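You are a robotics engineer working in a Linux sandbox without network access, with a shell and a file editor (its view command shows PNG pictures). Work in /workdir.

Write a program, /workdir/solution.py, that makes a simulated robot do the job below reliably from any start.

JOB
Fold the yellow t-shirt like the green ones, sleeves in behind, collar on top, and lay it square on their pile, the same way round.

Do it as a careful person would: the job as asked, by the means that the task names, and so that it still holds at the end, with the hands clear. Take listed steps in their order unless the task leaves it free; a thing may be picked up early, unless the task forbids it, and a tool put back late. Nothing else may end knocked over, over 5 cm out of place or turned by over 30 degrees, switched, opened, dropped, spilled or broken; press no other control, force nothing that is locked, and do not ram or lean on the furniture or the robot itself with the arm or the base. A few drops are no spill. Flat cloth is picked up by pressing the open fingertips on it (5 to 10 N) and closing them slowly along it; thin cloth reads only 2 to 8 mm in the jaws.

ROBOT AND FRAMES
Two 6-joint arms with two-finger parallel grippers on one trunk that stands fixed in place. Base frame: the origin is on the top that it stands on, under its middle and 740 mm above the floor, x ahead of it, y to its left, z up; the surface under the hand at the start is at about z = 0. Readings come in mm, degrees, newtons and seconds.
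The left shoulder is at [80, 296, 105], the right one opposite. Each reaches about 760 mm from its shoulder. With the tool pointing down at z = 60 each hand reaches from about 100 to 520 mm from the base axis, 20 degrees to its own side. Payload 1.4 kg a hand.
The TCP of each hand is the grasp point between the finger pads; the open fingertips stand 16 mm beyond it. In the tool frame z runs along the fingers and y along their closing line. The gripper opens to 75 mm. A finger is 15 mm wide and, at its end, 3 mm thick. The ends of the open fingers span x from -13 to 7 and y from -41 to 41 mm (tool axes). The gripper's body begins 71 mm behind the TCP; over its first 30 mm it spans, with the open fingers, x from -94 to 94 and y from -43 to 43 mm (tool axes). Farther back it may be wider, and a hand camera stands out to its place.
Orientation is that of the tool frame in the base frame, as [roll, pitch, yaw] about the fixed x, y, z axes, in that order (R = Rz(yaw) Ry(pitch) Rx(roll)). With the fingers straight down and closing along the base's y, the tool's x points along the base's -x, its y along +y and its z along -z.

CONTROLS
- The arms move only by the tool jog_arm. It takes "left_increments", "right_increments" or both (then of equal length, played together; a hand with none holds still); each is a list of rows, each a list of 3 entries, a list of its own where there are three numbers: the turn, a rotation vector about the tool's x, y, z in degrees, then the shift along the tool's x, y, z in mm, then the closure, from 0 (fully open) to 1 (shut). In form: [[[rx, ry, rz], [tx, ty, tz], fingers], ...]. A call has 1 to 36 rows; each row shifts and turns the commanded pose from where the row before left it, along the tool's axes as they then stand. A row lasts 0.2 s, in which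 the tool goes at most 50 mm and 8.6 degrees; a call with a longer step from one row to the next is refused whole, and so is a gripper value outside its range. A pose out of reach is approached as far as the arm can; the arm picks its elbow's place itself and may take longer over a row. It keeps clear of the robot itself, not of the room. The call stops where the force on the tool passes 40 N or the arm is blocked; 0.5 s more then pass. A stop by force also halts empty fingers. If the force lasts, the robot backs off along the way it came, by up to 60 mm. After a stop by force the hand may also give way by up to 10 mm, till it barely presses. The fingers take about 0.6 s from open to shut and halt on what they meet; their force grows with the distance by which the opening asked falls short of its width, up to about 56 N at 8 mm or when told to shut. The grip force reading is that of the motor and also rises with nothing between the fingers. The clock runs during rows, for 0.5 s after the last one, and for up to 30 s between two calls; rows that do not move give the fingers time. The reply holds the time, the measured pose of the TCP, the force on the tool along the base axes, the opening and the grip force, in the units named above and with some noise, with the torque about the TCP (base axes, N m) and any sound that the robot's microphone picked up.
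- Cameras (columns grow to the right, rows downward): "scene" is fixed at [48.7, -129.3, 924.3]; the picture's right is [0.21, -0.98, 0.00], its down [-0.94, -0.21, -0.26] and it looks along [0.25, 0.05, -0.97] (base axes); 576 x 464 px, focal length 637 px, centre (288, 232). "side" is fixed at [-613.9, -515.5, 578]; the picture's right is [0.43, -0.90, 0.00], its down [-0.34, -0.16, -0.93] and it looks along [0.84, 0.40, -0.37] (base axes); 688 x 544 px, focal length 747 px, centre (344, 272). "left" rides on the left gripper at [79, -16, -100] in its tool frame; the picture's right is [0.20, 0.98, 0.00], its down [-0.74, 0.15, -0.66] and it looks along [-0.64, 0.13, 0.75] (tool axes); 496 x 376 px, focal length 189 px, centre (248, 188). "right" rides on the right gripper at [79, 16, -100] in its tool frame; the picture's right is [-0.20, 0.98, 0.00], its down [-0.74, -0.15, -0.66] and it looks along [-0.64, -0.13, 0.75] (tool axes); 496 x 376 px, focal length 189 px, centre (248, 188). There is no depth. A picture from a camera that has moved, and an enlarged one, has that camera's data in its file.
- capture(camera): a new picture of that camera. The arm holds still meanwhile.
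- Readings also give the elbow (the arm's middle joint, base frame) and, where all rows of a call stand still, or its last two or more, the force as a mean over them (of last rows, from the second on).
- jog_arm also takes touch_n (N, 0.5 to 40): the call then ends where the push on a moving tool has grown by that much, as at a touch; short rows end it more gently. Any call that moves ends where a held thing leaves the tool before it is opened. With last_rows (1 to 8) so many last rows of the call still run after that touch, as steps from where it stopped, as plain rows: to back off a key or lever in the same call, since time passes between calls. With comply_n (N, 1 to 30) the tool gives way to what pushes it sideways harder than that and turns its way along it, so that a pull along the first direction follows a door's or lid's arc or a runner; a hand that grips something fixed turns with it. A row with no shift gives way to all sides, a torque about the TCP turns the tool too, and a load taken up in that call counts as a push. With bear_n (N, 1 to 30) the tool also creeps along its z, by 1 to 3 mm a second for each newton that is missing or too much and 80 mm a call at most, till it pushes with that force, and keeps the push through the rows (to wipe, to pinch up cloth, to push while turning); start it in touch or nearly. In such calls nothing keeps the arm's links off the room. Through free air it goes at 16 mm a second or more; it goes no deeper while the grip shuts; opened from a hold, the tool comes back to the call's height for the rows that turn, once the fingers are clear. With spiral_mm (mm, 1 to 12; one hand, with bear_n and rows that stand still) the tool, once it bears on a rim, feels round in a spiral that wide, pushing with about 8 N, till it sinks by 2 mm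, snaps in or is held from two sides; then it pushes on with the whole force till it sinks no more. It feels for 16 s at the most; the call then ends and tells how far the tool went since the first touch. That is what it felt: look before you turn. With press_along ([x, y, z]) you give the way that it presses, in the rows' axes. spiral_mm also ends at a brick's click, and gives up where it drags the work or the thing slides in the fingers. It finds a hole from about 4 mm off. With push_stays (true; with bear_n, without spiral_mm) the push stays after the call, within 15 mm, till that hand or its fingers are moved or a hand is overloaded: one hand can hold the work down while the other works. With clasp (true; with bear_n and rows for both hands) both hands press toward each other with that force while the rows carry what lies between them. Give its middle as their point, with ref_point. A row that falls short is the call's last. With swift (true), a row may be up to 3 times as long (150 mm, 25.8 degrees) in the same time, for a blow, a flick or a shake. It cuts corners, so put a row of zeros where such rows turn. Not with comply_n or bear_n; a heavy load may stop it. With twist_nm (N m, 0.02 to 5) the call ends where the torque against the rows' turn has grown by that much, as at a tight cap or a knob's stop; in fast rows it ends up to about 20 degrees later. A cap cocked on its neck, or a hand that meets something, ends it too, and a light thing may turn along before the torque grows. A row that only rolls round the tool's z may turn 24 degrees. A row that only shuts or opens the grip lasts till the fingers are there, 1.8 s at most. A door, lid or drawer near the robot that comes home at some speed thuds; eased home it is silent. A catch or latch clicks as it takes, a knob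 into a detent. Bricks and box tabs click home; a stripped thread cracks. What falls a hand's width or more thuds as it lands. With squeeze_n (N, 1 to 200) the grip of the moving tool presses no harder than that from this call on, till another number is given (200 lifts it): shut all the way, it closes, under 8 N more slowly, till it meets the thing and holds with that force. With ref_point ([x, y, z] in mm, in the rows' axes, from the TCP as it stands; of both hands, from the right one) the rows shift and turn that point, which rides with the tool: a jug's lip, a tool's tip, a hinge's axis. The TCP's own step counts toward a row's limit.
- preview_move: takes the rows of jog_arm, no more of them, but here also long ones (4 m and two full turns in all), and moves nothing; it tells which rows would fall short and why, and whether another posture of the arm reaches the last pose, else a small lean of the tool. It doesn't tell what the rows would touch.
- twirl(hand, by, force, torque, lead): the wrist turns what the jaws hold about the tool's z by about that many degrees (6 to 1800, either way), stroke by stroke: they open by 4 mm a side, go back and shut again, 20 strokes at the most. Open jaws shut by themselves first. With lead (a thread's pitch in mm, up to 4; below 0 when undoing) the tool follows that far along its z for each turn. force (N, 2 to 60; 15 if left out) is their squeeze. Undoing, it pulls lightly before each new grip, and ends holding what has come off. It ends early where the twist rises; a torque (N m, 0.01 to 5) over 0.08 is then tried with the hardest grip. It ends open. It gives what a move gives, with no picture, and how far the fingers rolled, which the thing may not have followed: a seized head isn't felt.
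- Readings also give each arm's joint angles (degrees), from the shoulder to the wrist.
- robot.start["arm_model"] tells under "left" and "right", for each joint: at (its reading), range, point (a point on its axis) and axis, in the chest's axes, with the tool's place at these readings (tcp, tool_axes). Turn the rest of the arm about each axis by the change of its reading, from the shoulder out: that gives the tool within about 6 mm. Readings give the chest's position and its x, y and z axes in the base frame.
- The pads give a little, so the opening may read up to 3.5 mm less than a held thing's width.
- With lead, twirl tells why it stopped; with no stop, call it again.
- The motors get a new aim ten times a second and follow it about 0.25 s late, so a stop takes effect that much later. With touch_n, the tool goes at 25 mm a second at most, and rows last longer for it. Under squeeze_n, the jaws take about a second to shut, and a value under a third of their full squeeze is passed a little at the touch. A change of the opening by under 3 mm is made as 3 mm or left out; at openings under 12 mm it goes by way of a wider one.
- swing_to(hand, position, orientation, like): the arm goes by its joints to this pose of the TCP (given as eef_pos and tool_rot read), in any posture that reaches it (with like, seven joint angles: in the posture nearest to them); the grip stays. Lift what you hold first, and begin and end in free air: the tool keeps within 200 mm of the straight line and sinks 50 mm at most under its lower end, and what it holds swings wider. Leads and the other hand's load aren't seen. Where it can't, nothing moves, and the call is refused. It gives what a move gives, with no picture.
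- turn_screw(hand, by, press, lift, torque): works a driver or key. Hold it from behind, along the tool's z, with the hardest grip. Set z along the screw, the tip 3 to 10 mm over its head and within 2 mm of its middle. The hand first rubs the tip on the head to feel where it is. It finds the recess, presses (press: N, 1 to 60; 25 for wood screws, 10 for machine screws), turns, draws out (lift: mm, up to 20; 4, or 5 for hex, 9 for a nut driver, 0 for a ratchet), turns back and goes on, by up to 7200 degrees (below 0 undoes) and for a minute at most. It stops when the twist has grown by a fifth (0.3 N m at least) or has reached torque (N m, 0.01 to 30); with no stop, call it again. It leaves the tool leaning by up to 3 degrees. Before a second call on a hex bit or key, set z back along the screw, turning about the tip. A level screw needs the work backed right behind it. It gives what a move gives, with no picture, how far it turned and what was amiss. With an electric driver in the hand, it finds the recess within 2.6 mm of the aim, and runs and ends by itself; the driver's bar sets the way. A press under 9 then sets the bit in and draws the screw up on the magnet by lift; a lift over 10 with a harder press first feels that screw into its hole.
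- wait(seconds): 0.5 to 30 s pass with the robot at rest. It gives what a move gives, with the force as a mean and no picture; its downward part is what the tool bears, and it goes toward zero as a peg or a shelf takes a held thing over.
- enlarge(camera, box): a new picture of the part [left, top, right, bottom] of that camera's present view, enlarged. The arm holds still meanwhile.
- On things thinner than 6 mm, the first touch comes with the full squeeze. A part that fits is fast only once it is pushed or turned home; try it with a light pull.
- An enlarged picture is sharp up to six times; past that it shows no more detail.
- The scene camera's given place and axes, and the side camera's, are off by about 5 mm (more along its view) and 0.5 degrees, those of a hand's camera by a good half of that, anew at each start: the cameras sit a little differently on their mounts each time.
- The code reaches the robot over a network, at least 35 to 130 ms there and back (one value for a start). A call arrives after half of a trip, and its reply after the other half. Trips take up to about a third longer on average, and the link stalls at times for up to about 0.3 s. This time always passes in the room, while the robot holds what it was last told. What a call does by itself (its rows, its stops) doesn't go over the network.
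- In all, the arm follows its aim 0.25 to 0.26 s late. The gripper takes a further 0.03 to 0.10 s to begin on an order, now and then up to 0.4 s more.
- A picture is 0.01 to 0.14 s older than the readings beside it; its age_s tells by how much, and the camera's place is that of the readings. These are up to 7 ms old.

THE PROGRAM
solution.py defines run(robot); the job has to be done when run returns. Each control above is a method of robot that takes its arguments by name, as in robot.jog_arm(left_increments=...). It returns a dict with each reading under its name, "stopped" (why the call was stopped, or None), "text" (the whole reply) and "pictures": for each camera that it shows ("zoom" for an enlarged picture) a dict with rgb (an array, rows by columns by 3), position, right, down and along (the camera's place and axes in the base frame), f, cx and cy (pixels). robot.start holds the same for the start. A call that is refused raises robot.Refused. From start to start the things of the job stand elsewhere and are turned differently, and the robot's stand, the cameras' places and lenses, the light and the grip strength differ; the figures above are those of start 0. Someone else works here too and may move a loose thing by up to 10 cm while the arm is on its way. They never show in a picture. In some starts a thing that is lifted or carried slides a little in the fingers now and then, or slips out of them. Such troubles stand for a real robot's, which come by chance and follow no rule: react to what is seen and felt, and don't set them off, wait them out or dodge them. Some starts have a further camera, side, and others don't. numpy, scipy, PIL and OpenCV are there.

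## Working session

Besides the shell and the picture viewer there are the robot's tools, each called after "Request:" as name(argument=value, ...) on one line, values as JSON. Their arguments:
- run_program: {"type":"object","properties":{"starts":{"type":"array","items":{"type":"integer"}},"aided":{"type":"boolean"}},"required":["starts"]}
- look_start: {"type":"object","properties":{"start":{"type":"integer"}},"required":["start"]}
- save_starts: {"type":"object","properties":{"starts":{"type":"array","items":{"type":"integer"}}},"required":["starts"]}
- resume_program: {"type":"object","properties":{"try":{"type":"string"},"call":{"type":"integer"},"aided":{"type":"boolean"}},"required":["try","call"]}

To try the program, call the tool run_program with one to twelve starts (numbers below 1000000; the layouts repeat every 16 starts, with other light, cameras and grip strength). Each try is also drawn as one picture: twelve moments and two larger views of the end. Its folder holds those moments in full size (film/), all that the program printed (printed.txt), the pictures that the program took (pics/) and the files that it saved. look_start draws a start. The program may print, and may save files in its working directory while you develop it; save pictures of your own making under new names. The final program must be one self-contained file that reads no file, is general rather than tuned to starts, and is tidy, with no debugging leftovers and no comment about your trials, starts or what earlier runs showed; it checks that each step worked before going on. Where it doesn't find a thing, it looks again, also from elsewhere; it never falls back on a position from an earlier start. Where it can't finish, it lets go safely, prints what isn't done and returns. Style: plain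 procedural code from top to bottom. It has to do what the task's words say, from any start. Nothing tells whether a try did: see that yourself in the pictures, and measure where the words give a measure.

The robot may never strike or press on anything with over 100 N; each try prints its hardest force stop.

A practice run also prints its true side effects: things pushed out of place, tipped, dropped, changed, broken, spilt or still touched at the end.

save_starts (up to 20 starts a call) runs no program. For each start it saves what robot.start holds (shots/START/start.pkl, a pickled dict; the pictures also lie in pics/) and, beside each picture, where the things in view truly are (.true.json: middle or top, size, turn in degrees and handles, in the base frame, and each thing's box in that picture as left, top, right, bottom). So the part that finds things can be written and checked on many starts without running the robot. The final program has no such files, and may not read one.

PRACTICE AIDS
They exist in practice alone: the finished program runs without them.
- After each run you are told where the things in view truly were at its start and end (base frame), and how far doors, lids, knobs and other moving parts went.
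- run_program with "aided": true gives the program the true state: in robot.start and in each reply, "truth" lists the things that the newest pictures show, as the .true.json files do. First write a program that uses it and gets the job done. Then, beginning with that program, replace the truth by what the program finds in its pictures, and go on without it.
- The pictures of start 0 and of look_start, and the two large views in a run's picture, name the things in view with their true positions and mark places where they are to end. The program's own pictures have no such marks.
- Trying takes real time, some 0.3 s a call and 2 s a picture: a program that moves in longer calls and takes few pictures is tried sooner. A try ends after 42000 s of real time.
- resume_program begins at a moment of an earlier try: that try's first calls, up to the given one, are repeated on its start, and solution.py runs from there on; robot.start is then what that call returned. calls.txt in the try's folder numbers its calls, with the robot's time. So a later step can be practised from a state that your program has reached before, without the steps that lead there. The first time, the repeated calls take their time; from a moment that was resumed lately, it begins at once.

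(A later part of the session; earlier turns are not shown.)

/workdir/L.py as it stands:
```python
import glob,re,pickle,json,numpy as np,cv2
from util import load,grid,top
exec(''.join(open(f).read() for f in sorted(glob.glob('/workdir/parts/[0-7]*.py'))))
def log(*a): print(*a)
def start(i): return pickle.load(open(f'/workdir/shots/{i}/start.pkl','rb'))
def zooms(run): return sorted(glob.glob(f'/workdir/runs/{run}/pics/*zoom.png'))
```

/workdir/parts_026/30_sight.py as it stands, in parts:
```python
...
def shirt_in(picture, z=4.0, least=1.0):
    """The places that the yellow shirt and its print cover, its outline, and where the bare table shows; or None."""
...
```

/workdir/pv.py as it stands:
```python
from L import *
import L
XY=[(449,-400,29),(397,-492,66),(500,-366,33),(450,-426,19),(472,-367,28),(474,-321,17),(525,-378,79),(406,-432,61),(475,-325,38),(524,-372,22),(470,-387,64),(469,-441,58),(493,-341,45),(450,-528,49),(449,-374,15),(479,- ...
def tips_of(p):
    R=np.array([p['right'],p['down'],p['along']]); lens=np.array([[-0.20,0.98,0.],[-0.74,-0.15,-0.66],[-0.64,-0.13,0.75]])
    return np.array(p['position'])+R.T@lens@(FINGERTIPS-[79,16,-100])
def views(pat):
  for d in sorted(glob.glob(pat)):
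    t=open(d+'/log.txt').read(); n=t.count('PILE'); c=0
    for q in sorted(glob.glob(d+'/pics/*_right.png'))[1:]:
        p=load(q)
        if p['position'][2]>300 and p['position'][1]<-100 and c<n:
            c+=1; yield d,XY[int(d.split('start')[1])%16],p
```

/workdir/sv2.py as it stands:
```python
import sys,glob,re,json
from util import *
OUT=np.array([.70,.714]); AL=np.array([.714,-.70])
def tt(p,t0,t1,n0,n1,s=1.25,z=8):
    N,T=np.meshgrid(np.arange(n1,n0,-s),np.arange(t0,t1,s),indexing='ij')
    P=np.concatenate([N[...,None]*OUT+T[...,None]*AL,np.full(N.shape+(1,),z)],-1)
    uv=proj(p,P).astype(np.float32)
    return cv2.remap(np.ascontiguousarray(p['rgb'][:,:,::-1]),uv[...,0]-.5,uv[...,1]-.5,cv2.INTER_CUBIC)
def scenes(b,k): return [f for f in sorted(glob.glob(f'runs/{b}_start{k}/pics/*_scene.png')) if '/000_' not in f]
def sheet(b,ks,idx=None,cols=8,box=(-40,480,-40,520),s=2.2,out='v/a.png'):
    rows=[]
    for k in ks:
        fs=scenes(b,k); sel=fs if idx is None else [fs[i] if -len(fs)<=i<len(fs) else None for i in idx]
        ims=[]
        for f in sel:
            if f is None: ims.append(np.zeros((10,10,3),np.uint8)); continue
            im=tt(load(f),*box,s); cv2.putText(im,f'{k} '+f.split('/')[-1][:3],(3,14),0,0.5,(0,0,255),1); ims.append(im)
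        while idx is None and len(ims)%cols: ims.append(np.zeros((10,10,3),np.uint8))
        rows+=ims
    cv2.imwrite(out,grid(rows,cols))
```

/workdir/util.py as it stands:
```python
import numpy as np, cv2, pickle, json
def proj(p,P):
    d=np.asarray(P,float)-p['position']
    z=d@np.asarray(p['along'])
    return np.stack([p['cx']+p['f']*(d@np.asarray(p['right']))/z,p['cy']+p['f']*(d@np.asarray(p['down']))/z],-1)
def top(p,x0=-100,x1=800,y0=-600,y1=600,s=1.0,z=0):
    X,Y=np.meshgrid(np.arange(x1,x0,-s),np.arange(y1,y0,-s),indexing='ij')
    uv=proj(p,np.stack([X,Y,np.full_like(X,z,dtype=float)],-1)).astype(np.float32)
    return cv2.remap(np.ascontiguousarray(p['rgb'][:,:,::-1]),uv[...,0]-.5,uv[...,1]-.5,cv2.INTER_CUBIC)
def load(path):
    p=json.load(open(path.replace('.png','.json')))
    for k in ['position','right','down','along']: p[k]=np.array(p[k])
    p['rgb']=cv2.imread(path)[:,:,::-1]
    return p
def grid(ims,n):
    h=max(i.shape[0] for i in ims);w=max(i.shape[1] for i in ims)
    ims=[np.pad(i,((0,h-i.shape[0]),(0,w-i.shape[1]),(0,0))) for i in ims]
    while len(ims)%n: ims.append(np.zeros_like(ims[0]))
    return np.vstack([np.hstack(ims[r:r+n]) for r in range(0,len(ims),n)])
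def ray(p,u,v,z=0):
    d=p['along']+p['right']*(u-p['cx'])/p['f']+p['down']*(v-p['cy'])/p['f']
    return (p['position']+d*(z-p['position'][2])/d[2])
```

View /workdir/v/a.png

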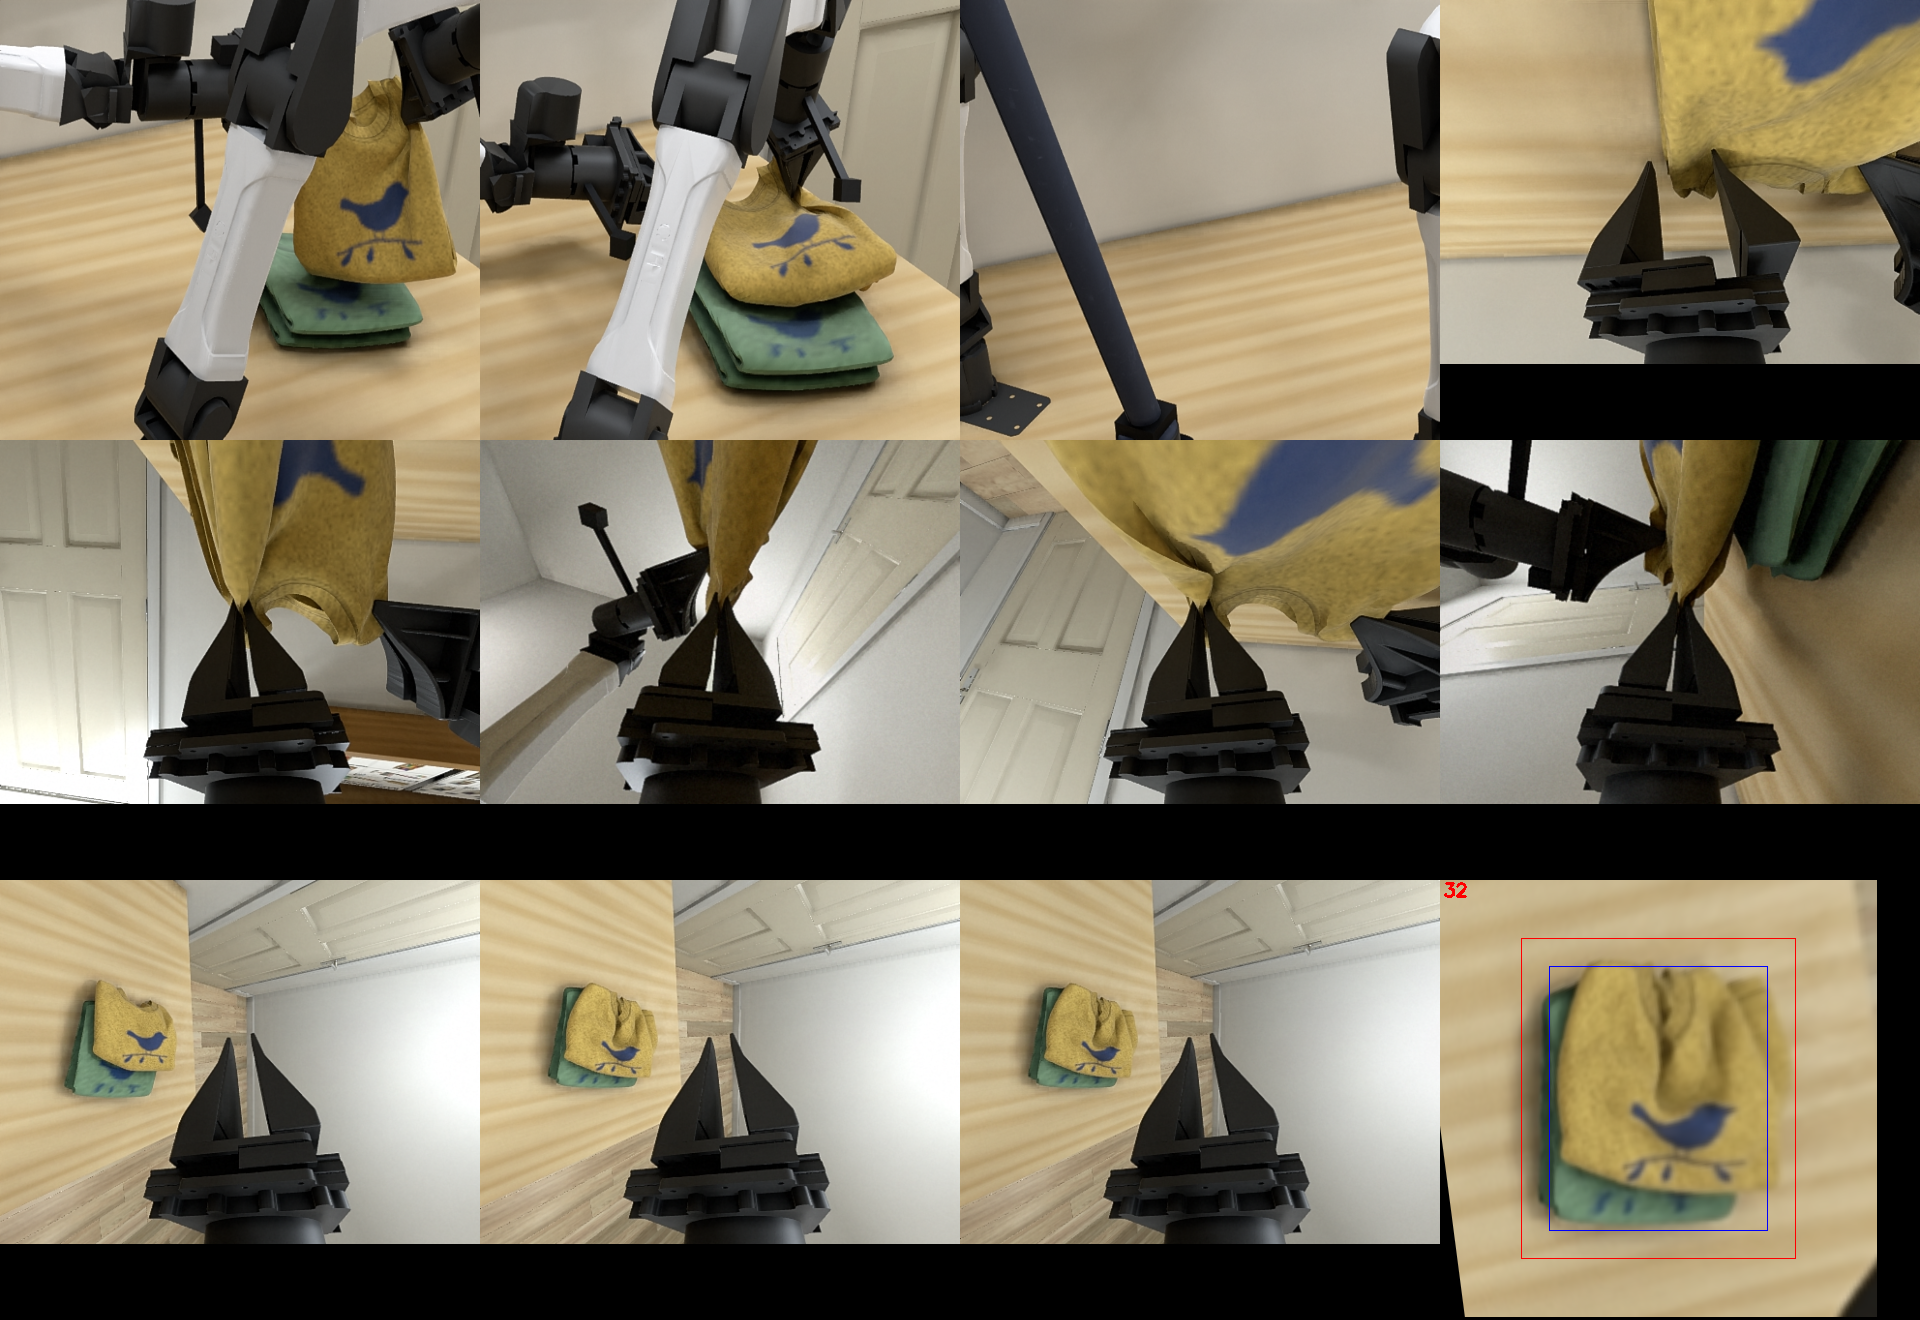

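```bash
cd /workdir && for d in parts_old parts_017 parts_018 parts_019 parts_026; do echo "== $d"; ls $d | tr '\n' ' '; echo; grep -h -A4 "^# -----" $d/6* $d/7* | cut -c1-170; grep -h -A1 "^def " $d/6* $d/7* | grep '"""' | cut -c1-170; done; cat x_hang.py | head -60
```

```text
== parts_old
05_dev.py 10_arm.py 20_hands.py 30_sight.py 40_pile.py 85_dev.py 
== parts_017
05_dev.py 10_arm.py 20_hands.py 30_sight.py 40_pile.py 50_spread.py 60_fold.py 70_stack.py 80_job.py 
# ---------------------------------------------------------------- folding

CREASE = 0.5 * FOLDED[1] + 9.0


--
# ---------------------------------------------------------------- onto the pile
# The folded shirt is turned face up on the table and then drawn onto the pile by one corner of its crease.

TRAIL = 190.0

    """How far from the body's middle line the cloth ends on one side (1 left of the axis, -1 right)."""
    """The place on one side's edge that lies a finger's width from the hem: its station and its offset."""
    """Folds one side's edge in over the back. places: hand -> (station, offset) on that edge."""
    """Folds both sides with their sleeves in behind. Returns the strip as it is seen, or None if it is not straight."""
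    """Folds the strip's lower part up over its back. Returns the folded shirt's box, or None."""
    """The direction from a face-up folded shirt's middle to the right corner of its crease."""
    """A face-up folded shirt's corners: at the collar left and right, at the crease right and left."""
    """The pose from which the right hand's camera sees all round a place: from straight above, or posed like a given pose."""
    """A picture of the right hand's camera from a pose."""
    """The pile, with the pose from which it was seen from above."""
    """The pile as the right hand finds it when it is posed as it will be in laying the shirt down."""
    """Where the drawn corner has to go for the shirt to trail square onto the pile: places, directions, steering angles.
    """Routes that hang the folded shirt by its crease, and routes that then lay it face up with this middle and axis."""
    """Where to lay the shirt face up so that it is best in line with the pile: middle, axis and the routes."""
    """Waypoints that draw the held corner up over the pile's edge and down at its place."""
    """Turns the folded shirt face up and draws it onto the pile. False if it was not taken or was lost on the way."""
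== parts_018
05_dev.py 10_arm.py 20_hands.py 30_sight.py 40_pile.py 50_spread.py 60_fold.py 70_stack.py 80_job.py 
# ---------------------------------------------------------------- folding
# The sides are folded in farther at the hem, where they lie over each other; so the lower half stays hidden behind the upper.

def crease_at(stations):
    """How far from the body's middle line the sides are folded."""
--
# ---------------------------------------------------------------- onto the pile
# The folded shirt is turned face up on the table and then drawn onto the pile by one corner of its crease.

TRAIL = 190.0

    """How far from the body's middle line the sides are folded."""
    """How far from the body's middle line the cloth ends on one side (1 left of the axis, -1 right)."""
    """The station at which the cloth begins, at offsets to the left of the body's middle line."""
    """The place on one side's edge that lies a finger's width from the hem: its station and its offset."""
    """The place on one sleeve's edge by which it takes the shoulder along: its station and its offset."""
    """Folds one side's edge in over the back. places: hand -> (station, offset) on that edge."""
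    """Folds both sides with their sleeves in behind. Returns the strip as it is seen, or None if it is not straight."""
    """Folds the strip's lower part up over its back. Returns how the folded shirt is seen and its box, or None."""
    """A face-up folded shirt's corners: at the collar left and right, at the crease right and left."""
    """The pose from which the right hand's camera sees all round a place from above."""
    """A picture of the right hand's camera from a pose."""
    """The pile, with the pose from which it was seen from above."""
    """Where the drawn corner has to go for the shirt to trail square onto the pile: places, directions, steering angles.
    """Routes that hang the folded shirt by its crease, and routes that then lay it face up with this middle and axis."""
    """Where to lay the shirt face up so that it is best in line with the pile: middle, axis and the routes."""
    """Waypoints that draw the held corner up over the pile's edge and down at its place."""
    """Draws the shirt along a route; its end is set right by where the hand's camera finds the pile's corner."""
    """Turns the folded shirt face up and draws it onto the pile. False if it was not taken or was lost on the way."""
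== parts_019
05_dev.py 10_arm.py 20_hands.py 30_sight.py 40_pile.py 50_spread.py 60_fold.py 70_stack.py 80_job.py 
# ---------------------------------------------------------------- folding
# The sides are folded in a little farther at the hem, so that the lower half stays hidden behind the upper.

SHORT = 20.0

--
# ---------------------------------------------------------------- onto the pile
# The folded shirt is hung by its crease, laid down face up and in line with the pile, as far onto it as both
# hands reach, and then drawn home along its diagonal by the right corner of its crease.

def view_of(xy):
    """How far from the body's middle line the sides are folded."""
    """Places at stations along the body's middle line and offsets to the left of it."""
    """How far from the body's middle line the cloth ends on one side (1 left of the axis, -1 right)."""
    """The station at which the cloth begins, at an offset to the left of the body's middle line."""
    """The place on one side's edge that lies a finger's width from the hem: its station and its offset."""
    """The place on one sleeve's edge by which it takes the shoulder along: its station and its offset."""
    """Draws a held flap on until its fold lies on the crease's places; each hand minds the places this near to it."""
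    """The places on one side's edge by which it has to be folded in: hand -> (station, offset)."""
    """Folds one side's edge in over the back. places: hand -> (station, offset) on that edge."""
    """Folds both sides with their sleeves in behind. Returns the strip as it is seen, or None if it is not straight."""
    """Folds the strip's lower part up over its back."""
    """Folds the flat shirt. Returns how it is seen then and its box, or None if it has not come out neat."""
    """The pose from which the right hand's camera sees all round a place from above."""
    """A picture of the right hand's camera from a pose."""
    """The pile, with the pose from which it was seen from above."""
    """Pinches the folded shirt's crease near its corners. Returns the holds and how far right of its middle the right one is."""
    """Routes that hang the folded shirt by its crease, and routes that then lay it face up along axis.
    """The turning routes that leave the right hand as little way along the diagonal from home as both arms allow."""
    """Draws the shirt home by its held corner; the hand's camera tells where the pile's own corner is.
    """Turns the folded shirt face up and lays it on the pile. False if it was not taken or was lost on the way."""
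    """The yellow shirt as it is seen from above the pile, or None."""
    """What is wrong with the way the shirt lies on the pile, or None."""
    """Lifts the shirt off the pile, as far as it lies on it, and lays it on the table."""
== parts_026
05_dev.py 10_arm.py 20_hands.py 30_sight.py 40_pile.py 50_spread.py 60_fold.py 70_stack.py 80_job.py 
# ---------------------------------------------------------------- folding
# The sides are folded in a little farther at the hem, so that the lower half stays hidden behind the upper.

SHORT = 20.0

--
# ---------------------------------------------------------------- onto the pile
# The folded shirt is hung by its crease, laid down face up and in line with the pile, as far onto it as both
# hands reach, and then drawn home along its diagonal by the right corner of its crease.

TUCK = {"left": 12.0, "right": 30.0}
    """How far from the body's middle line the sides are folded."""
    """Places at stations along the body's middle line and offsets to the left of it."""
    """How far from the body's middle line the cloth ends on one side (1 left of the axis, -1 right)."""
    """The station at which the cloth begins, at an offset to the left of the body's middle line."""
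    """The place on one side's edge that lies a finger's width from the hem: its station and its offset."""
    """The place on one sleeve's edge by which it takes the shoulder along: its station and its offset."""
    """Draws a held flap on until its fold lies on the crease's places; each hand minds the places this near to it."""
    """The places on one side's edge by which it has to be folded in: hand -> (station, offset)."""
    """Folds one side's edge in over the back. places: hand -> (station, offset) on that edge."""
    """Folds both sides with their sleeves in behind. Returns the strip as it is seen, or None if it is not straight."""
    """Folds the strip's lower part up over its back."""
    """Folds the flat shirt. Returns how it is seen then and its box, or None if it has not come out neat."""
    """The pose from which the right hand's camera sees all round a place from above."""
    """A picture of the right hand's camera from a pose."""
    """The pose in which the right hand holds the shirt's crease above the pile."""
    """The pile's middle as the right hand finds it from close above the corner that it will go to."""
    """The pile, with the pose from which it was seen from above."""
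    """Pinches the folded shirt at the corners of its crease: the left hand takes the side's edge, the right hand the crease.
    """Poses that hold cloth which hangs slanted toward axis and turn it toward the other hand by tuck; and their costs.
    """Of poses with costs for the left hand and for the right, the best two that keep the arms apart."""
    """Routes that hang the folded shirt by its crease, and then lay it face up with this middle and axis."""
    """The turning routes that leave the shirt as little way along its diagonal from home as both arms allow."""
    """Draws the shirt home by the corner that the right hand holds, and lets it go."""
    """Turns the folded shirt face up and lays it on the pile. False if it was not taken or was lost on the way."""
    """The yellow shirt as it is seen from above the pile, or None."""
    """What is wrong with the way the shirt lies on the pile, or None."""
    """Lifts the shirt off the pile, as far as it lies on it, and lays it on the table."""

HOLDS = (("left", 1, 46.0, 15.0, 46.0, 62.0), ("right", 0, 30.0, 30.0, 43.0, 44.0))
def snap(robot, tag, mid):
    p = 0.5 * (aim["left"][:3] + aim["right"][:3]); p[2] -= 110
    u, z = project(room["side"], p); r = 170 * room["side"]["f"] / z
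    rep = robot.enlarge(camera="side", box=[int(max(0, u[0] - r)), int(max(0, u[1] - r)), int(min(688, u[0] + r)), int(min(544, u[1] + r))])
    for t in rep.get("truth", []):
        if "yellow" in t["name"]:
            loc = lambda q: [*(frame_of(OUT) @ (np.array(q[:2]) - mid)).round().astype(int).tolist(), round(q[2])]
            log("SNAP", tag, "hem", [loc(q) for q in t["own_corners"][:2]], "slv", [loc(q) for q in t["own_corners"][2:]], "neck", loc(t["neck"]), "cor", [loc(q)[:2] for q in t["corners"]], "span", round(span()), last["left_finger_gap"], last["right_finger_gap"])


def run(robot):
    begin(robot)
    folded = look(robot)
    box = box_of(folded, -OUT)
    axis, across = box["axis"], left_of(box["axis"])
    frame, held = {"hem": box["middle"], "axis": axis}, {}
    for hand, side_way, depth, station, inset, gap in HOLDS:
        way = SIDE[hand] * across if side_way else axis
        offset = SIDE[hand] * (inset - side_edge(folded, frame, -SIDE[hand], 30.0 - 0.5 * box["size"][:1])[0])
        start = hem_edge(folded, frame, offset)
        grips = grips_for({hand: (places_on(frame, start + station, offset), heading(way), 0.0, None)}, 6.0, cameras=axis - across)
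        if hand == "right":
            for deg in range(0, 40, 5):
                g = tipped(hand, grips[hand], across, deg)
                if arms_apart(aim["left"], changed(g, z=20.0))[0] > 24: break
            grips[hand] = g
        hold = take_hold(robot, grips, {hand: way}, {hand: depth}, gap=gap, least=2.2)
        held[hand] = hold[hand][0]
        log("  holds", hand, round(start), round(offset), hold[hand][1], ((measured(hand)[:2] - box["middle"]) @ frame_of(axis).T).round())
        if hand == "left":
            robot.capture(camera="left")
            carry(robot, {hand: [changed(held[hand], z=26.0, tilt=62.0)]}, 200.0)
            robot.capture(camera="left")
    seams = {h: way @ axes_of(h, held[h])[0, :2] for h, way in (("left", axis), ("right", -across))}
    P = {h: held[h][:2] + 60.0 * axis for h in SIDE}
    mid = 0.5 * (P["left"] + P["right"])
    def go(z, slant, tucks, wide=0.0, shift=0.0, rest=3):
        pair = best_pair(*(holds_at(h, seams[h], [*(P[h] - SIDE[h] * 0.5 * wide * across + shift * axis), z], -axis, slant, k) for h, k in zip(SIDE, tucks)))
        return pair
    def do(*pairs, rest=3):
        carry(robot, {h: [p[h] for p in pairs] for h in SIDE}, 200.0, rest=rest)
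    do(go(140.0, -30.0, (0, 0)), go(270.0, 0.0, (0, 0), 6.0)); snap(robot, "0,0", mid)
    do(go(270.0, 0.0, (25, 25), 6.0)); snap(robot, "25,25", mid)
    do(go(270.0, 0.0, (25, 25), -14.0)); snap(robot, "25,25 slack", mid)
    do(go(270.0, 0.0, (10, 10), 14.0)); snap(robot, "10,10 taut", mid)
    do(go(150.0, 20.0, (10, 10), 6.0, 90.0), go(70.0, 45.0, (5, 5), 6.0, 160.0), go(45.0, 70.0, (0, 0), 6.0, 215.0), rest=1); snap(robot, "laid", mid)
    let_go(robot, {"left": -50.0 * across, "right": 15.0 * axis})
    snap(robot, "free", mid)
    look(robot)grep: parts_old/6*: No such file or directory
grep: parts_old/7*: No such file or directory
grep: parts_old/6*: No such file or directory
grep: parts_old/7*: No such file or directory
```

```bash
cd /workdir && cat fv.py rv.py | head -80; python fv.py 019 | tail -15
```

```text
from L import *
import L,sys
from pv import XY,tips_of
from sv2 import scenes, tt
def final_view(d,s=1.25,half=190):
    t=open(d+'/log.txt').read(); m=re.findall(r'PILE \S+ \[([^\]]*)\] \S+ True',t)
    if not m or 'FINAL' not in t: return None
    x=np.array(m[-1].split(),float); p=load(sorted(glob.glob(d+'/pics/*_right.png'))[-1]); p=drooped(p,tips_of(p),x[3:])
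    ax=toward(x[2]); u=np.arange(half,-half,-s); xy=x[:2]+u[:,None,None]*ax+u[None,:,None]*left_of(ax)
    im=sample(p,xy,56.)[0][:,:,::-1].astype(np.uint8).copy(); c=half/s
    for e,col in ((0,(255,0,0)),(25,(0,0,255))): cv2.rectangle(im,(int(c-(94.5+e)/s),int(c-(114.5+e)/s)),(int(c+(94.5+e)/s),int(c+(114.5+e)/s)),col,1)
    cv2.putText(im,d.split('start')[1],(3,16),0,0.6,(0,0,255),2); return im
def pack_view(d,s=1.25):
    k=d.split('start')[1]; b=d[5:8]; fs=scenes(b,k)
    return [tt(load(f),23,403,-60,320,s) for f in fs[-3:-1]]
if __name__=='__main__':
    ims=[]
    for d in sorted(glob.glob(f'runs/{sys.argv[1]}_start*')):
        im=final_view(d)
        if im is not None: ims.append(im)
    cv2.imwrite('v/a.png',grid(ims,5 if len(ims)<11 else 4))
from L import *
import sys,json
from pv import XY
from fv import final_view
from sv2 import scenes,tt
def local(d):
    k=int(d.split('start')[1]); x,y,h=XY[k%16]; F=frame_of(toward(h)); L=open(d+'/log.txt').read().split('\n')
    i=[j for j,l in enumerate(L) if 'hung' in l]
    if not i: return
    for l in L[i[0]:]:
        if 'truth' in l:
            t=json.loads(__import__('re').sub(r',0(\d)',r',0.0\1',l.split('truth')[1])); loc=lambda p:[*(F@(np.array(p[:2])-[x,y])).round().astype(int).tolist(),p[2]]
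            print(k,'own',[loc(p) for p in t[0]],'neck',loc(t[1]),'top',t[3],'cor',[loc(p)[:2] for p in t[4]])
def view(d,n=4):
    fs=sorted(glob.glob(d+'/pics/*zoom.png'))[-n:]+sorted(glob.glob(d+'/pics/*right.png'))[-5:]
    ims=[cv2.resize(cv2.imread(f),(500,420)) for f in fs]
    f=final_view(d,0.9)
    if f is not None: ims.append(cv2.resize(f,(420,420)))
    cv2.imwrite('v/a.png',grid(ims,3)); local(d)
```

View /workdir/v/a.png

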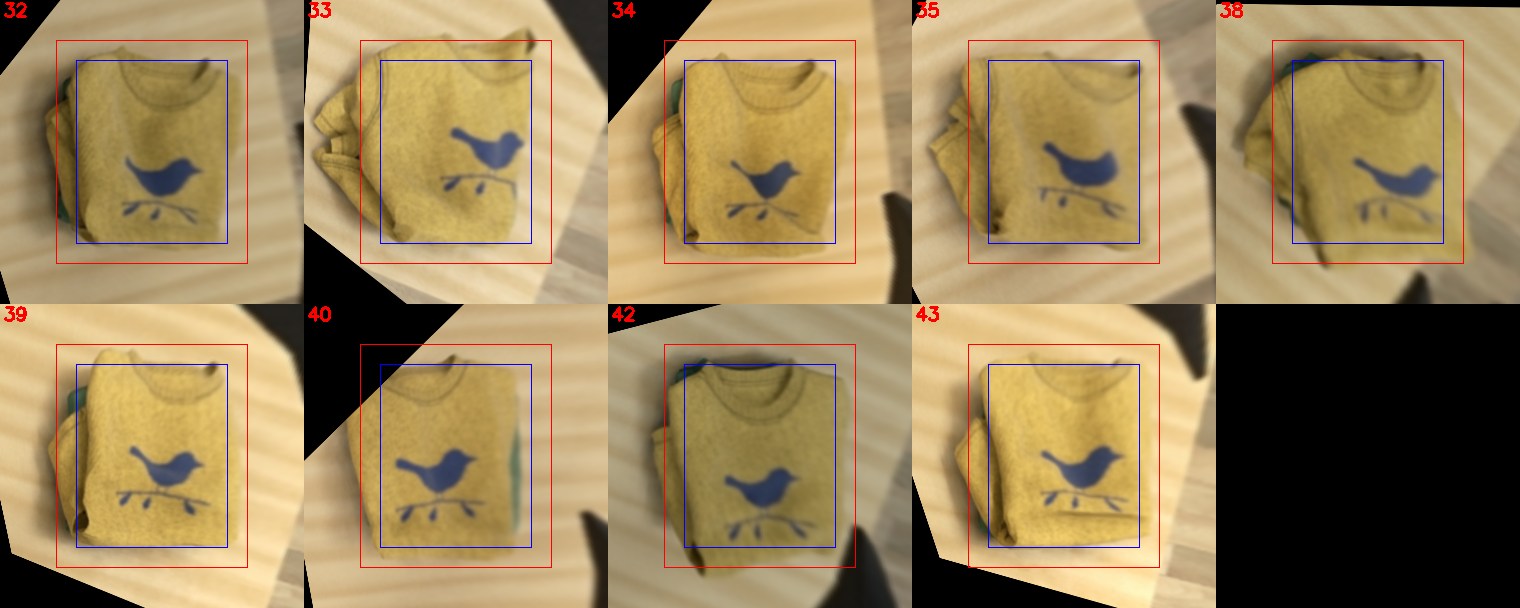

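```bash
cd /workdir && for k in 36 41 37; do echo "== $k"; grep -v "truth\|hover\|green" runs/019_start$k/log.txt | cut -c1-150 | head -42; done; python - <<E
from sv2 import *
sheet('019',[36,41,37],cols=9,box=(-80,520,-100,540),s=2.9)
E
```

```text
== 36
LOOK 2.4 area 31 print 0 []
  pinch 8.8 r [170,-170,22,0,1,16] e[-2,3,6] gap 0.0
  pinch 16.0 r [167,-173,15,-10,0,1] e[-3,2,5] gap 1.4
LOOK 25.8 area 31 print 0 []
  pinch 31.7 r [293,-227,6,0,-1,-28] e[3,-7,15] gap 2.1
  pinch 47.7 r [214,-66,4,0,1,25] e[-4,2,15] gap 0.0
  pinch 53.0 r [218,-76,4,0,0,25] e[-3,1,15] gap 2.8
  pinch 65.1 l [338,107,3,1,-1,-3] e[4,-4,18] gap 1.8
  widen 393 390
  widen 413 406
LOOK 78.0 area 79 print 0 ['ends']
  pinch 84.4 l [362,174,1,1,-2,7] e[5,-5,17] gap 2.4 r [378,-191,3,1,1,2] e[4,-1,16] gap 1.8
  widen 365 354
  widen 385 380
  widen 405 399
LOOK 97.8 area 72 print 0 ['ends', 'ends']
  pinch 104.1 l [308,181,2,1,0,2] e[3,1,13] gap 1.8 r [354,-186,3,1,1,15] e[4,-1,16] gap 3.1
  widen 370 361
  widen 390 387
  widen 410 402
LOOK 117.7 area 53 print 0 ['ends', 'ends', 'ends']
  pinch 124.2 l [309,128,3,0,-1,19] e[0,-3,16] gap 1.8 r [359,-197,2,1,1,10] e[4,1,16] gap 2.8
  widen 328 313
  widen 348 330
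LOOK 137.2 area 48 print 0 ['ends', 'ends', 'ends', 'ends']
  pinch 143.4 r [307,-181,2,0,0,3] e[2,-2,14] gap 3.5
  pinch 164.2 r [278,84,3,6,-1,7] e[2,2,22] gap 2.1
  pinch 176.1 l [274,172,1,1,0,-35] e[4,0,12] gap 2.4
LOOK 188.1 area 77 print 0 ['ends']
  pinch 195.8 l [105,106,4,0,1,10] e[0,1,13] gap 1.8 r [488,60,0,33,0,1] e[5,11,16] gap 2.8
  widen 386 382
UNFINISHED time cap
== 41
LOOK 2.4 area 30 print 0 []
  pinch 9.0 r [170,-171,22,0,1,16] e[-3,2,6] gap 0.0
  pinch 17.1 r [167,-172,16,-10,0,1] e[-2,2,6] gap 0.0
  pinch 24.2 r [171,-169,11,-10,0,1] e[0,3,7] gap 0.0
  pinch 31.8 r [271,-230,13,-1,-1,-25] e[-1,-5,21] gap 8.5
  pinch 47.8 r [183,-99,6,-1,0,17] e[-2,1,15] gap 2.9
  pinch 60.2 l [337,110,3,0,-1,-11] e[3,-2,17] gap 2.2
  widen 395 390
  widen 415 408
LOOK 72.9 area 64 print 0 ['ends']
  pinch 80.2 l [352,141,2,1,-1,8] e[4,-6,17] gap 2.3 r [332,-214,4,0,0,-4] e[1,-3,15] gap 6.5
  widen 355 343
  widen 375 358
LOOK 92.8 area 76 print 0 ['ends', 'ends']
  pinch 100.7 l [364,197,1,1,0,5] e[6,0,15] gap 2.2 r [348,-186,5,1,0,7] e[3,-4,16] gap 3.8
  widen 383 373
  widen 403 391
LOOK 113.7 area 56 print 0 ['ends', 'ends', 'ends']
  pinch 121.7 l [123,90,4,1,1,28] e[1,0,14] gap 2.0 r [432,43,2,22,1,-3] e[10,1,20] gap 2.3
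  widen 313 300
  widen 333 314
LOOK 135.2 area 100 print 0 ['ends', 'ends', 'ends', 'ends']
  pinch 142.4 l [325,212,3,-4,-9,-58] e[0,3,13] gap 2.5 r [148,70,8,1,0,36] e[-2,3,20] gap 1.6
ARMS -4.0 2 14 [[323, 185, 122, -3, 0, -58], [198, 36, 122, 3, 0, 37]]
LOOK 155.1 area 97 print 386 ['ends', 'ends', 'ends', 'ends', 'hem']
  pinch 161.6 r [357,-107,2,1,1,-33] e[4,5,17] gap 3.2
  pinch 178.2 r [231,116,6,1,1,67] e[-5,7,22] gap 0.0
  pinch 183.7 r [232,107,7,1,1,67] e[-5,6,21] gap 2.5
  pinch 196.1 l [284,142,3,2,-1,-46] e[4,-3,14] gap 1.8
UNFINISHED time cap
== 37
LOOK 2.4 area 29 print 0 []
  pinch 8.5 r [169,-172,22,-10,1,1] e[-3,2,6] gap 2.0
  pinch 21.1 l [291,99,4,1,-1,-50] e[-1,-2,15] gap 3.2
  widen 377 373
  widen 397 387
  widen 417 409
LOOK 35.0 area 83 print 74 ['ends']
  pinch 42.8 l [328,188,1,-2,-3,-46] e[3,4,15] gap 3.0 r [102,100,7,2,1,60] e[-6,7,21] gap 4.5
ARMS -5.0 2 15 [[321, 161, 116, -2, 0, -46], [151, 58, 116, 1, 0, 60]]
LOOK 55.1 area 104 print 0 ['ends', 'hem']
  pinch 62.6 l [367,238,2,1,0,35] e[5,-1,16] gap 6.5 r [558,43,12,44,-4,6] e[16,6,27] gap 2.5
LOOK 79.2 area 108 print 0 ['ends', 'hem', 'hem']
  pinch 86.8 l [164,46,3,2,1,60] e[-1,-6,14] gap 2.2 r [410,-129,1,1,2,16] e[1,-1,17] gap 2.0
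  widen 301 295
  widen 321 319
  widen 341 331
LOOK 105.3 area 92 print 0 ['ends', 'hem', 'hem', 'ends']
  pinch 112.4 l [335,210,2,1,0,10] e[7,2,15] gap 2.8 r [363,-177,1,1,1,19] e[2,-1,15] gap 2.2
  widen 388 387
  widen 408 401
LOOK 125.1 area 88 print 77 ['ends', 'hem', 'hem', 'ends', 'ends']
  pinch 133.1 l [85,66,5,0,-1,-24] e[-4,-3,14] gap 3.0 r [489,78,11,34,2,-4] e[19,4,28] gap 3.8
  widen 405 396
LOOK 145.2 area 87 print 0 ['ends', 'hem', 'hem', 'ends', 'ends', 'ends']
  pinch 152.5 l [306,172,3,1,0,11] e[6,-1,14] gap 4.0 r [504,10,9,28,1,1] e[10,5,26] gap 3.2
  flat 127 315 400 28.0 [210. 424.] 40
LOOK 164.4 area 127 print 0 ['ends', 'hem', 'hem', 'ends', 'ends', 'ends', 'hem']
  pinch 171.9 l [348,246,3,1,1,30] e[7,2,14] gap 3.5 r [551,75,13,44,-2,3] e[16,8,28] gap 3.2
  flat 130 318 403 33.0 [212. 424.] 41
LOOK 183.7 area 130 print 0 ['ends', 'hem', 'hem', 'ends', 'ends', 'ends', 'hem', 'hem']
  pinch 190.8 r [387,-135,4,1,1,-33] e[2,1,19] gap 3.8
UNFINISHED time cap
```

View /workdir/v/a.png

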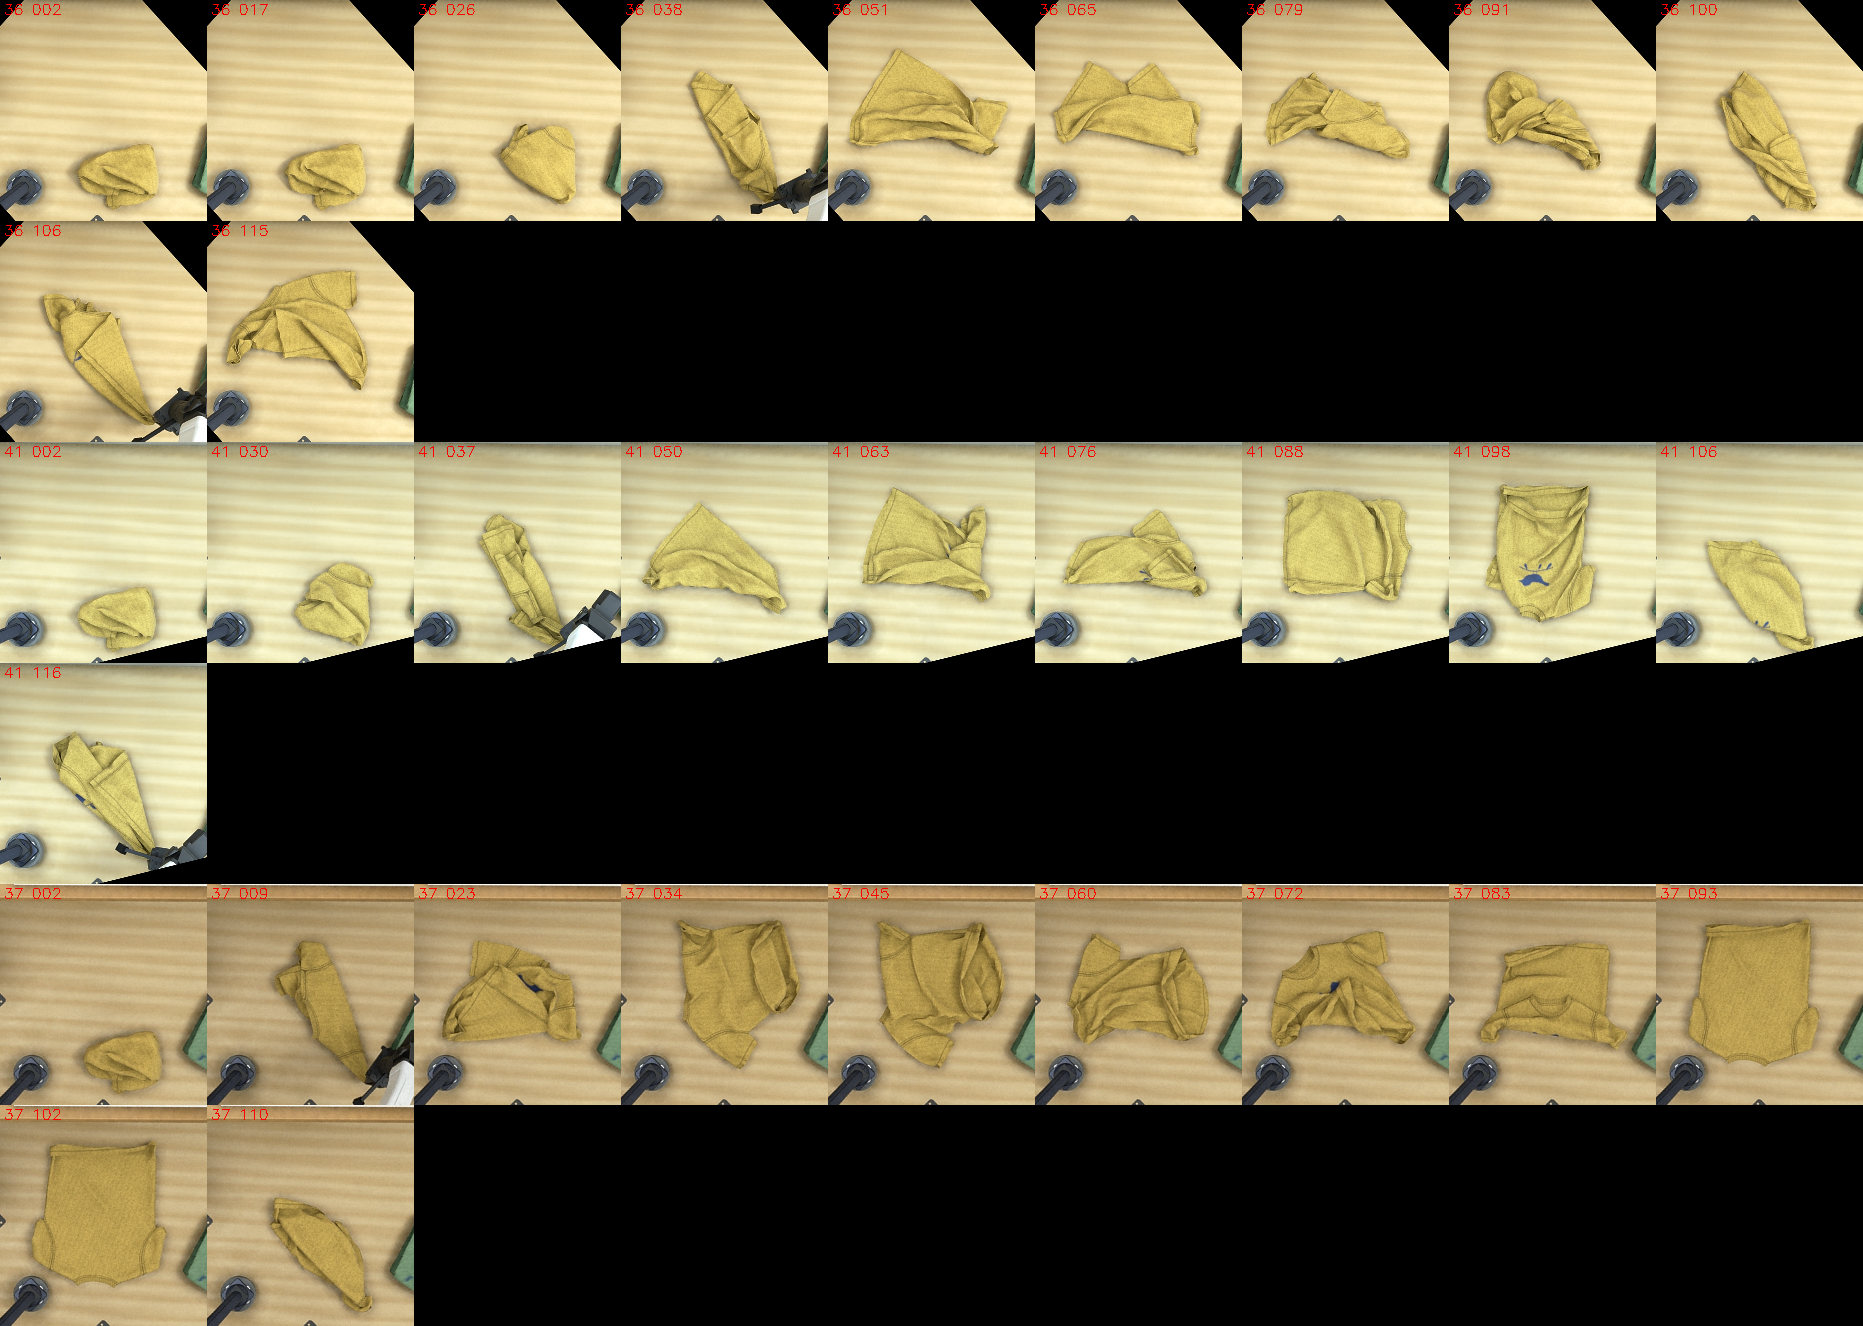

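```bash
cd /workdir && cat L.py; ls runs/*/pics/*_scene.png | wc -l; ls runs/019_start36/pics | head -20 | tr '\n' ' '; python - <<E
from sv2 import *
ims=[tt(load(f),-20,480,0,480,0.8) for f in ['runs/019_start36/pics/051_scene.png','runs/019_start41/pics/063_scene.png','runs/019_start37/pics/023_scene.png','runs/019_start37/pics/093_scene.png','runs/019_start41/pics/088_scene.png',scenes('019',32)[2]]]
cv2.imwrite('v/a.png',grid(ims,3))
E
```

```text
import glob,re,pickle,json,numpy as np,cv2
from util import load,grid,top
exec(''.join(open(f).read() for f in sorted(glob.glob('/workdir/parts/[0-7]*.py'))))
def log(*a): print(*a)
def start(i): return pickle.load(open(f'/workdir/shots/{i}/start.pkl','rb'))
def zooms(run): return sorted(glob.glob(f'/workdir/runs/{run}/pics/*zoom.png'))
770
000_left.json 000_left.png 000_right.json 000_right.png 000_scene.json 000_scene.png 000_side.json 000_side.png 002_scene.json 002_scene.png 017_scene.json 017_scene.png 026_scene.json 026_scene.png 038_scene.json 038_scene.png 051_scene.json 051_scene.png 065_scene.json 065_scene.png 
```

View /workdir/v/a.png

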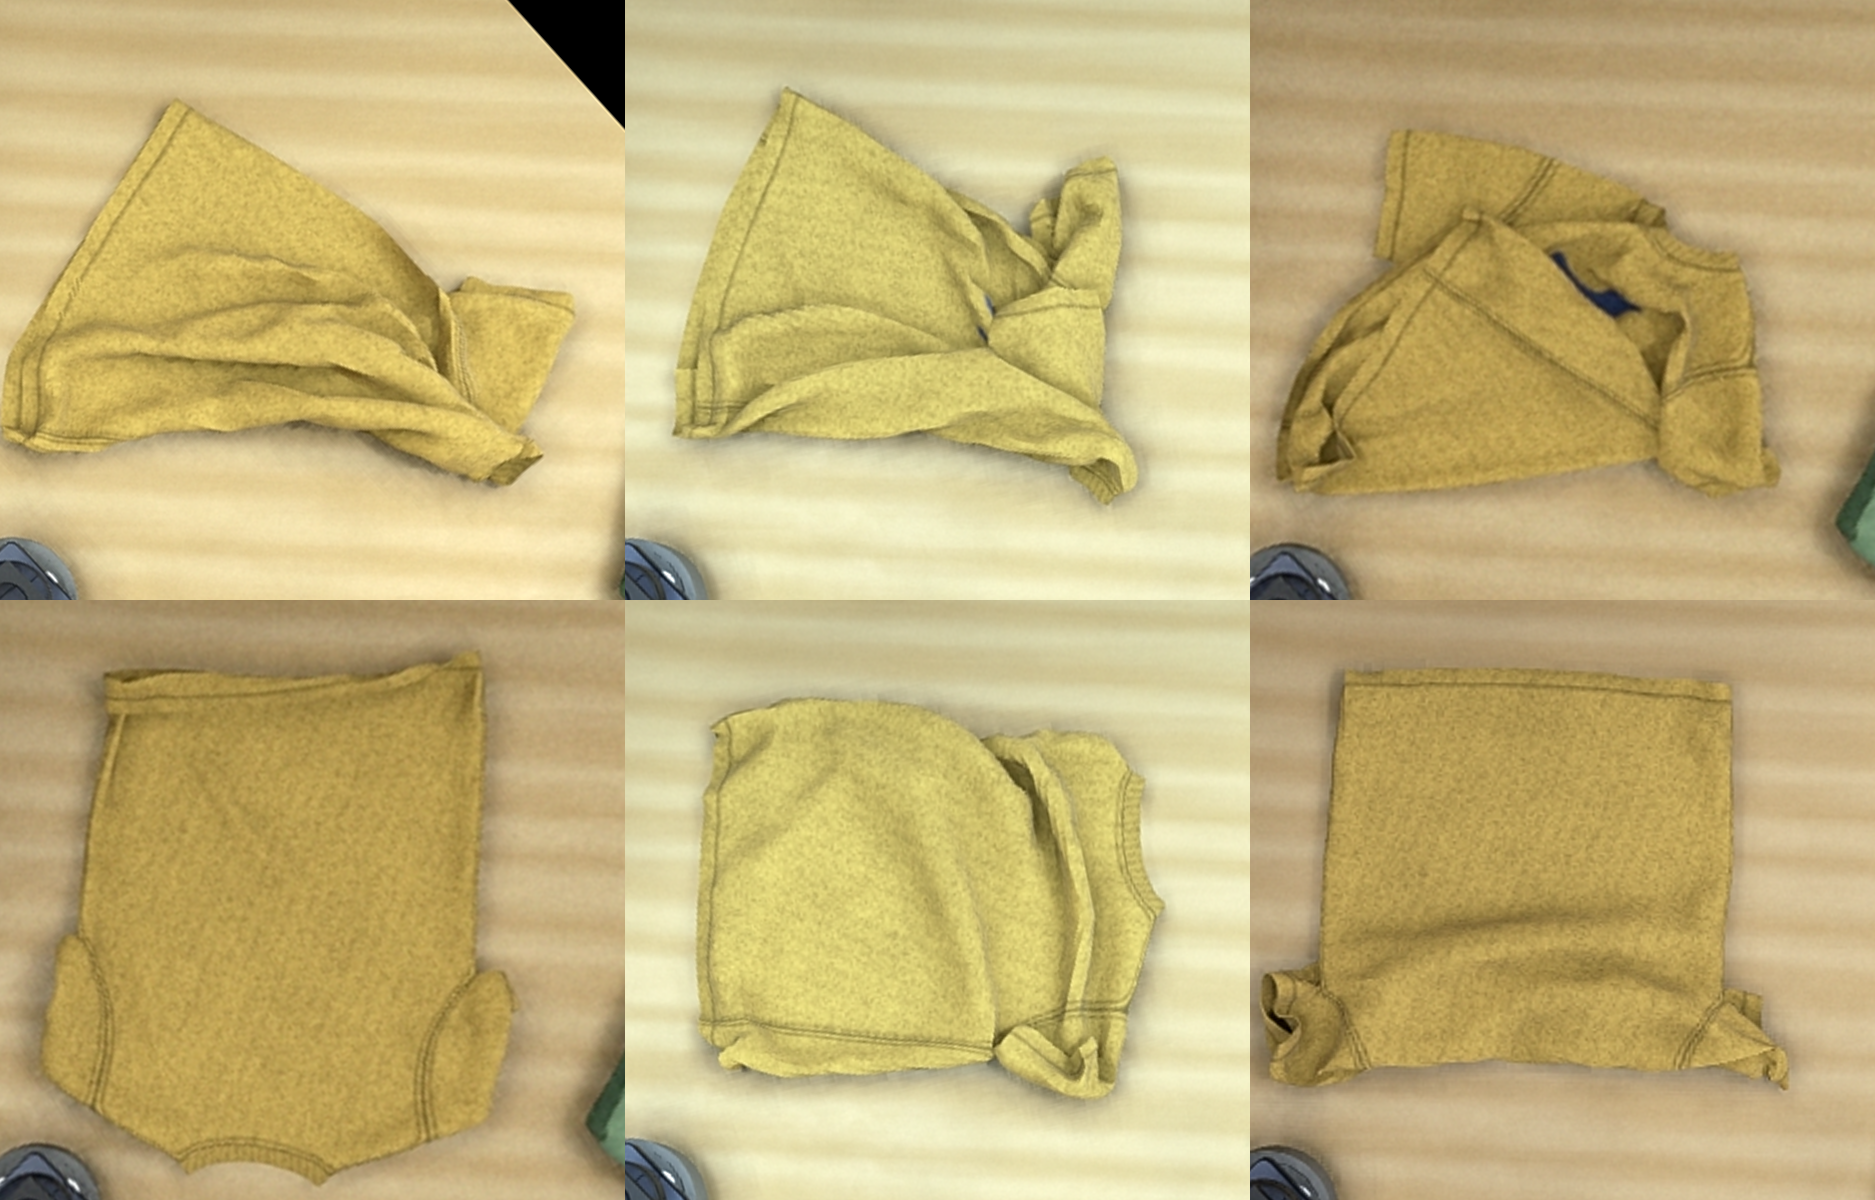

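```bash
cd /workdir && cat > hd.py <<'E'
from L import *
from sv2 import scenes, tt
import json
def data():
    out=[]
    for d in sorted(glob.glob('runs/01[6-9]_start*')):
        b,k=d[5:8],d.split('start')[1]
        L=open(d+'/log.txt').read().split('\n'); fs=scenes(b,k); i=0; 
        for j,l in enumerate(L):
            if l.startswith('STRIP') or 'PILE' in l: break
            if l.strip().startswith('truth'):
                try: t=json.loads(re.sub(r',0(\d)',r',0.0\1',l.split('truth')[1]))
                except Exception as e: t=None
                if i<len(fs) and t and any(x.startswith('LOOK') for x in L[j+1:j+4]): out.append((fs[i],t))
                i+=1
    return out
if __name__=='__main__':
    D=data(); print(len(D), {b:sum(f[5:8]==b for f,_ in D) for b in ('016','017','018','019')})
    S=[]
    for f,t in D:
        p=load(f); s=shirt_in(p)
        if s is not None and s['area']>45000: S.append((f,t,s))
    pickle.dump(S,open('/tmp/hd.pkl','wb')); print(len(S))
E
python hd.py; grep -m3 truth runs/016_start0/log.txt runs/017_start0/log.txt runs/010_start0/log.txt | cut -c1-200
```

```text
145 {'016': 0, '017': 44, '018': 50, '019': 51}
106
runs/016_start0/log.txt:   truth [[[321,60,1],[328,-41,1],[242,-275,20],[353,178,9]],[202,-27,3],0.39,42]
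runs/016_start0/log.txt:   truth [[[370,242,2],[558,23,12],[375,-223,5],[82,101,11]],[201,-63,2],0.77,37]
runs/016_start0/log.txt:   truth [[[360,283,5],[568,74,13],[355,-140,1],[163,59,1]],[166,-98,2],0.87,35]
runs/017_start0/log.txt:   truth [[[195,-189,2],[161,-141,2],[174,-181,23],[252,-148,2]],[207,-104,2],0.21,78]
runs/017_start0/log.txt:   truth [[[300,-38,2],[326,-76,25],[227,-276,12],[410,41,4]],[224,-86,3],0.34,49]
runs/017_start0/log.txt:   truth [[[373,187,5],[544,-61,5],[302,-177,1],[129,38,27]],[236,-51,2],0.6,47]
runs/010_start0/log.txt:   truth [[[298,-42,2],[312,-91,25],[248,-275,22],[391,44,1]],[221,-61,2],0.33,54]
```

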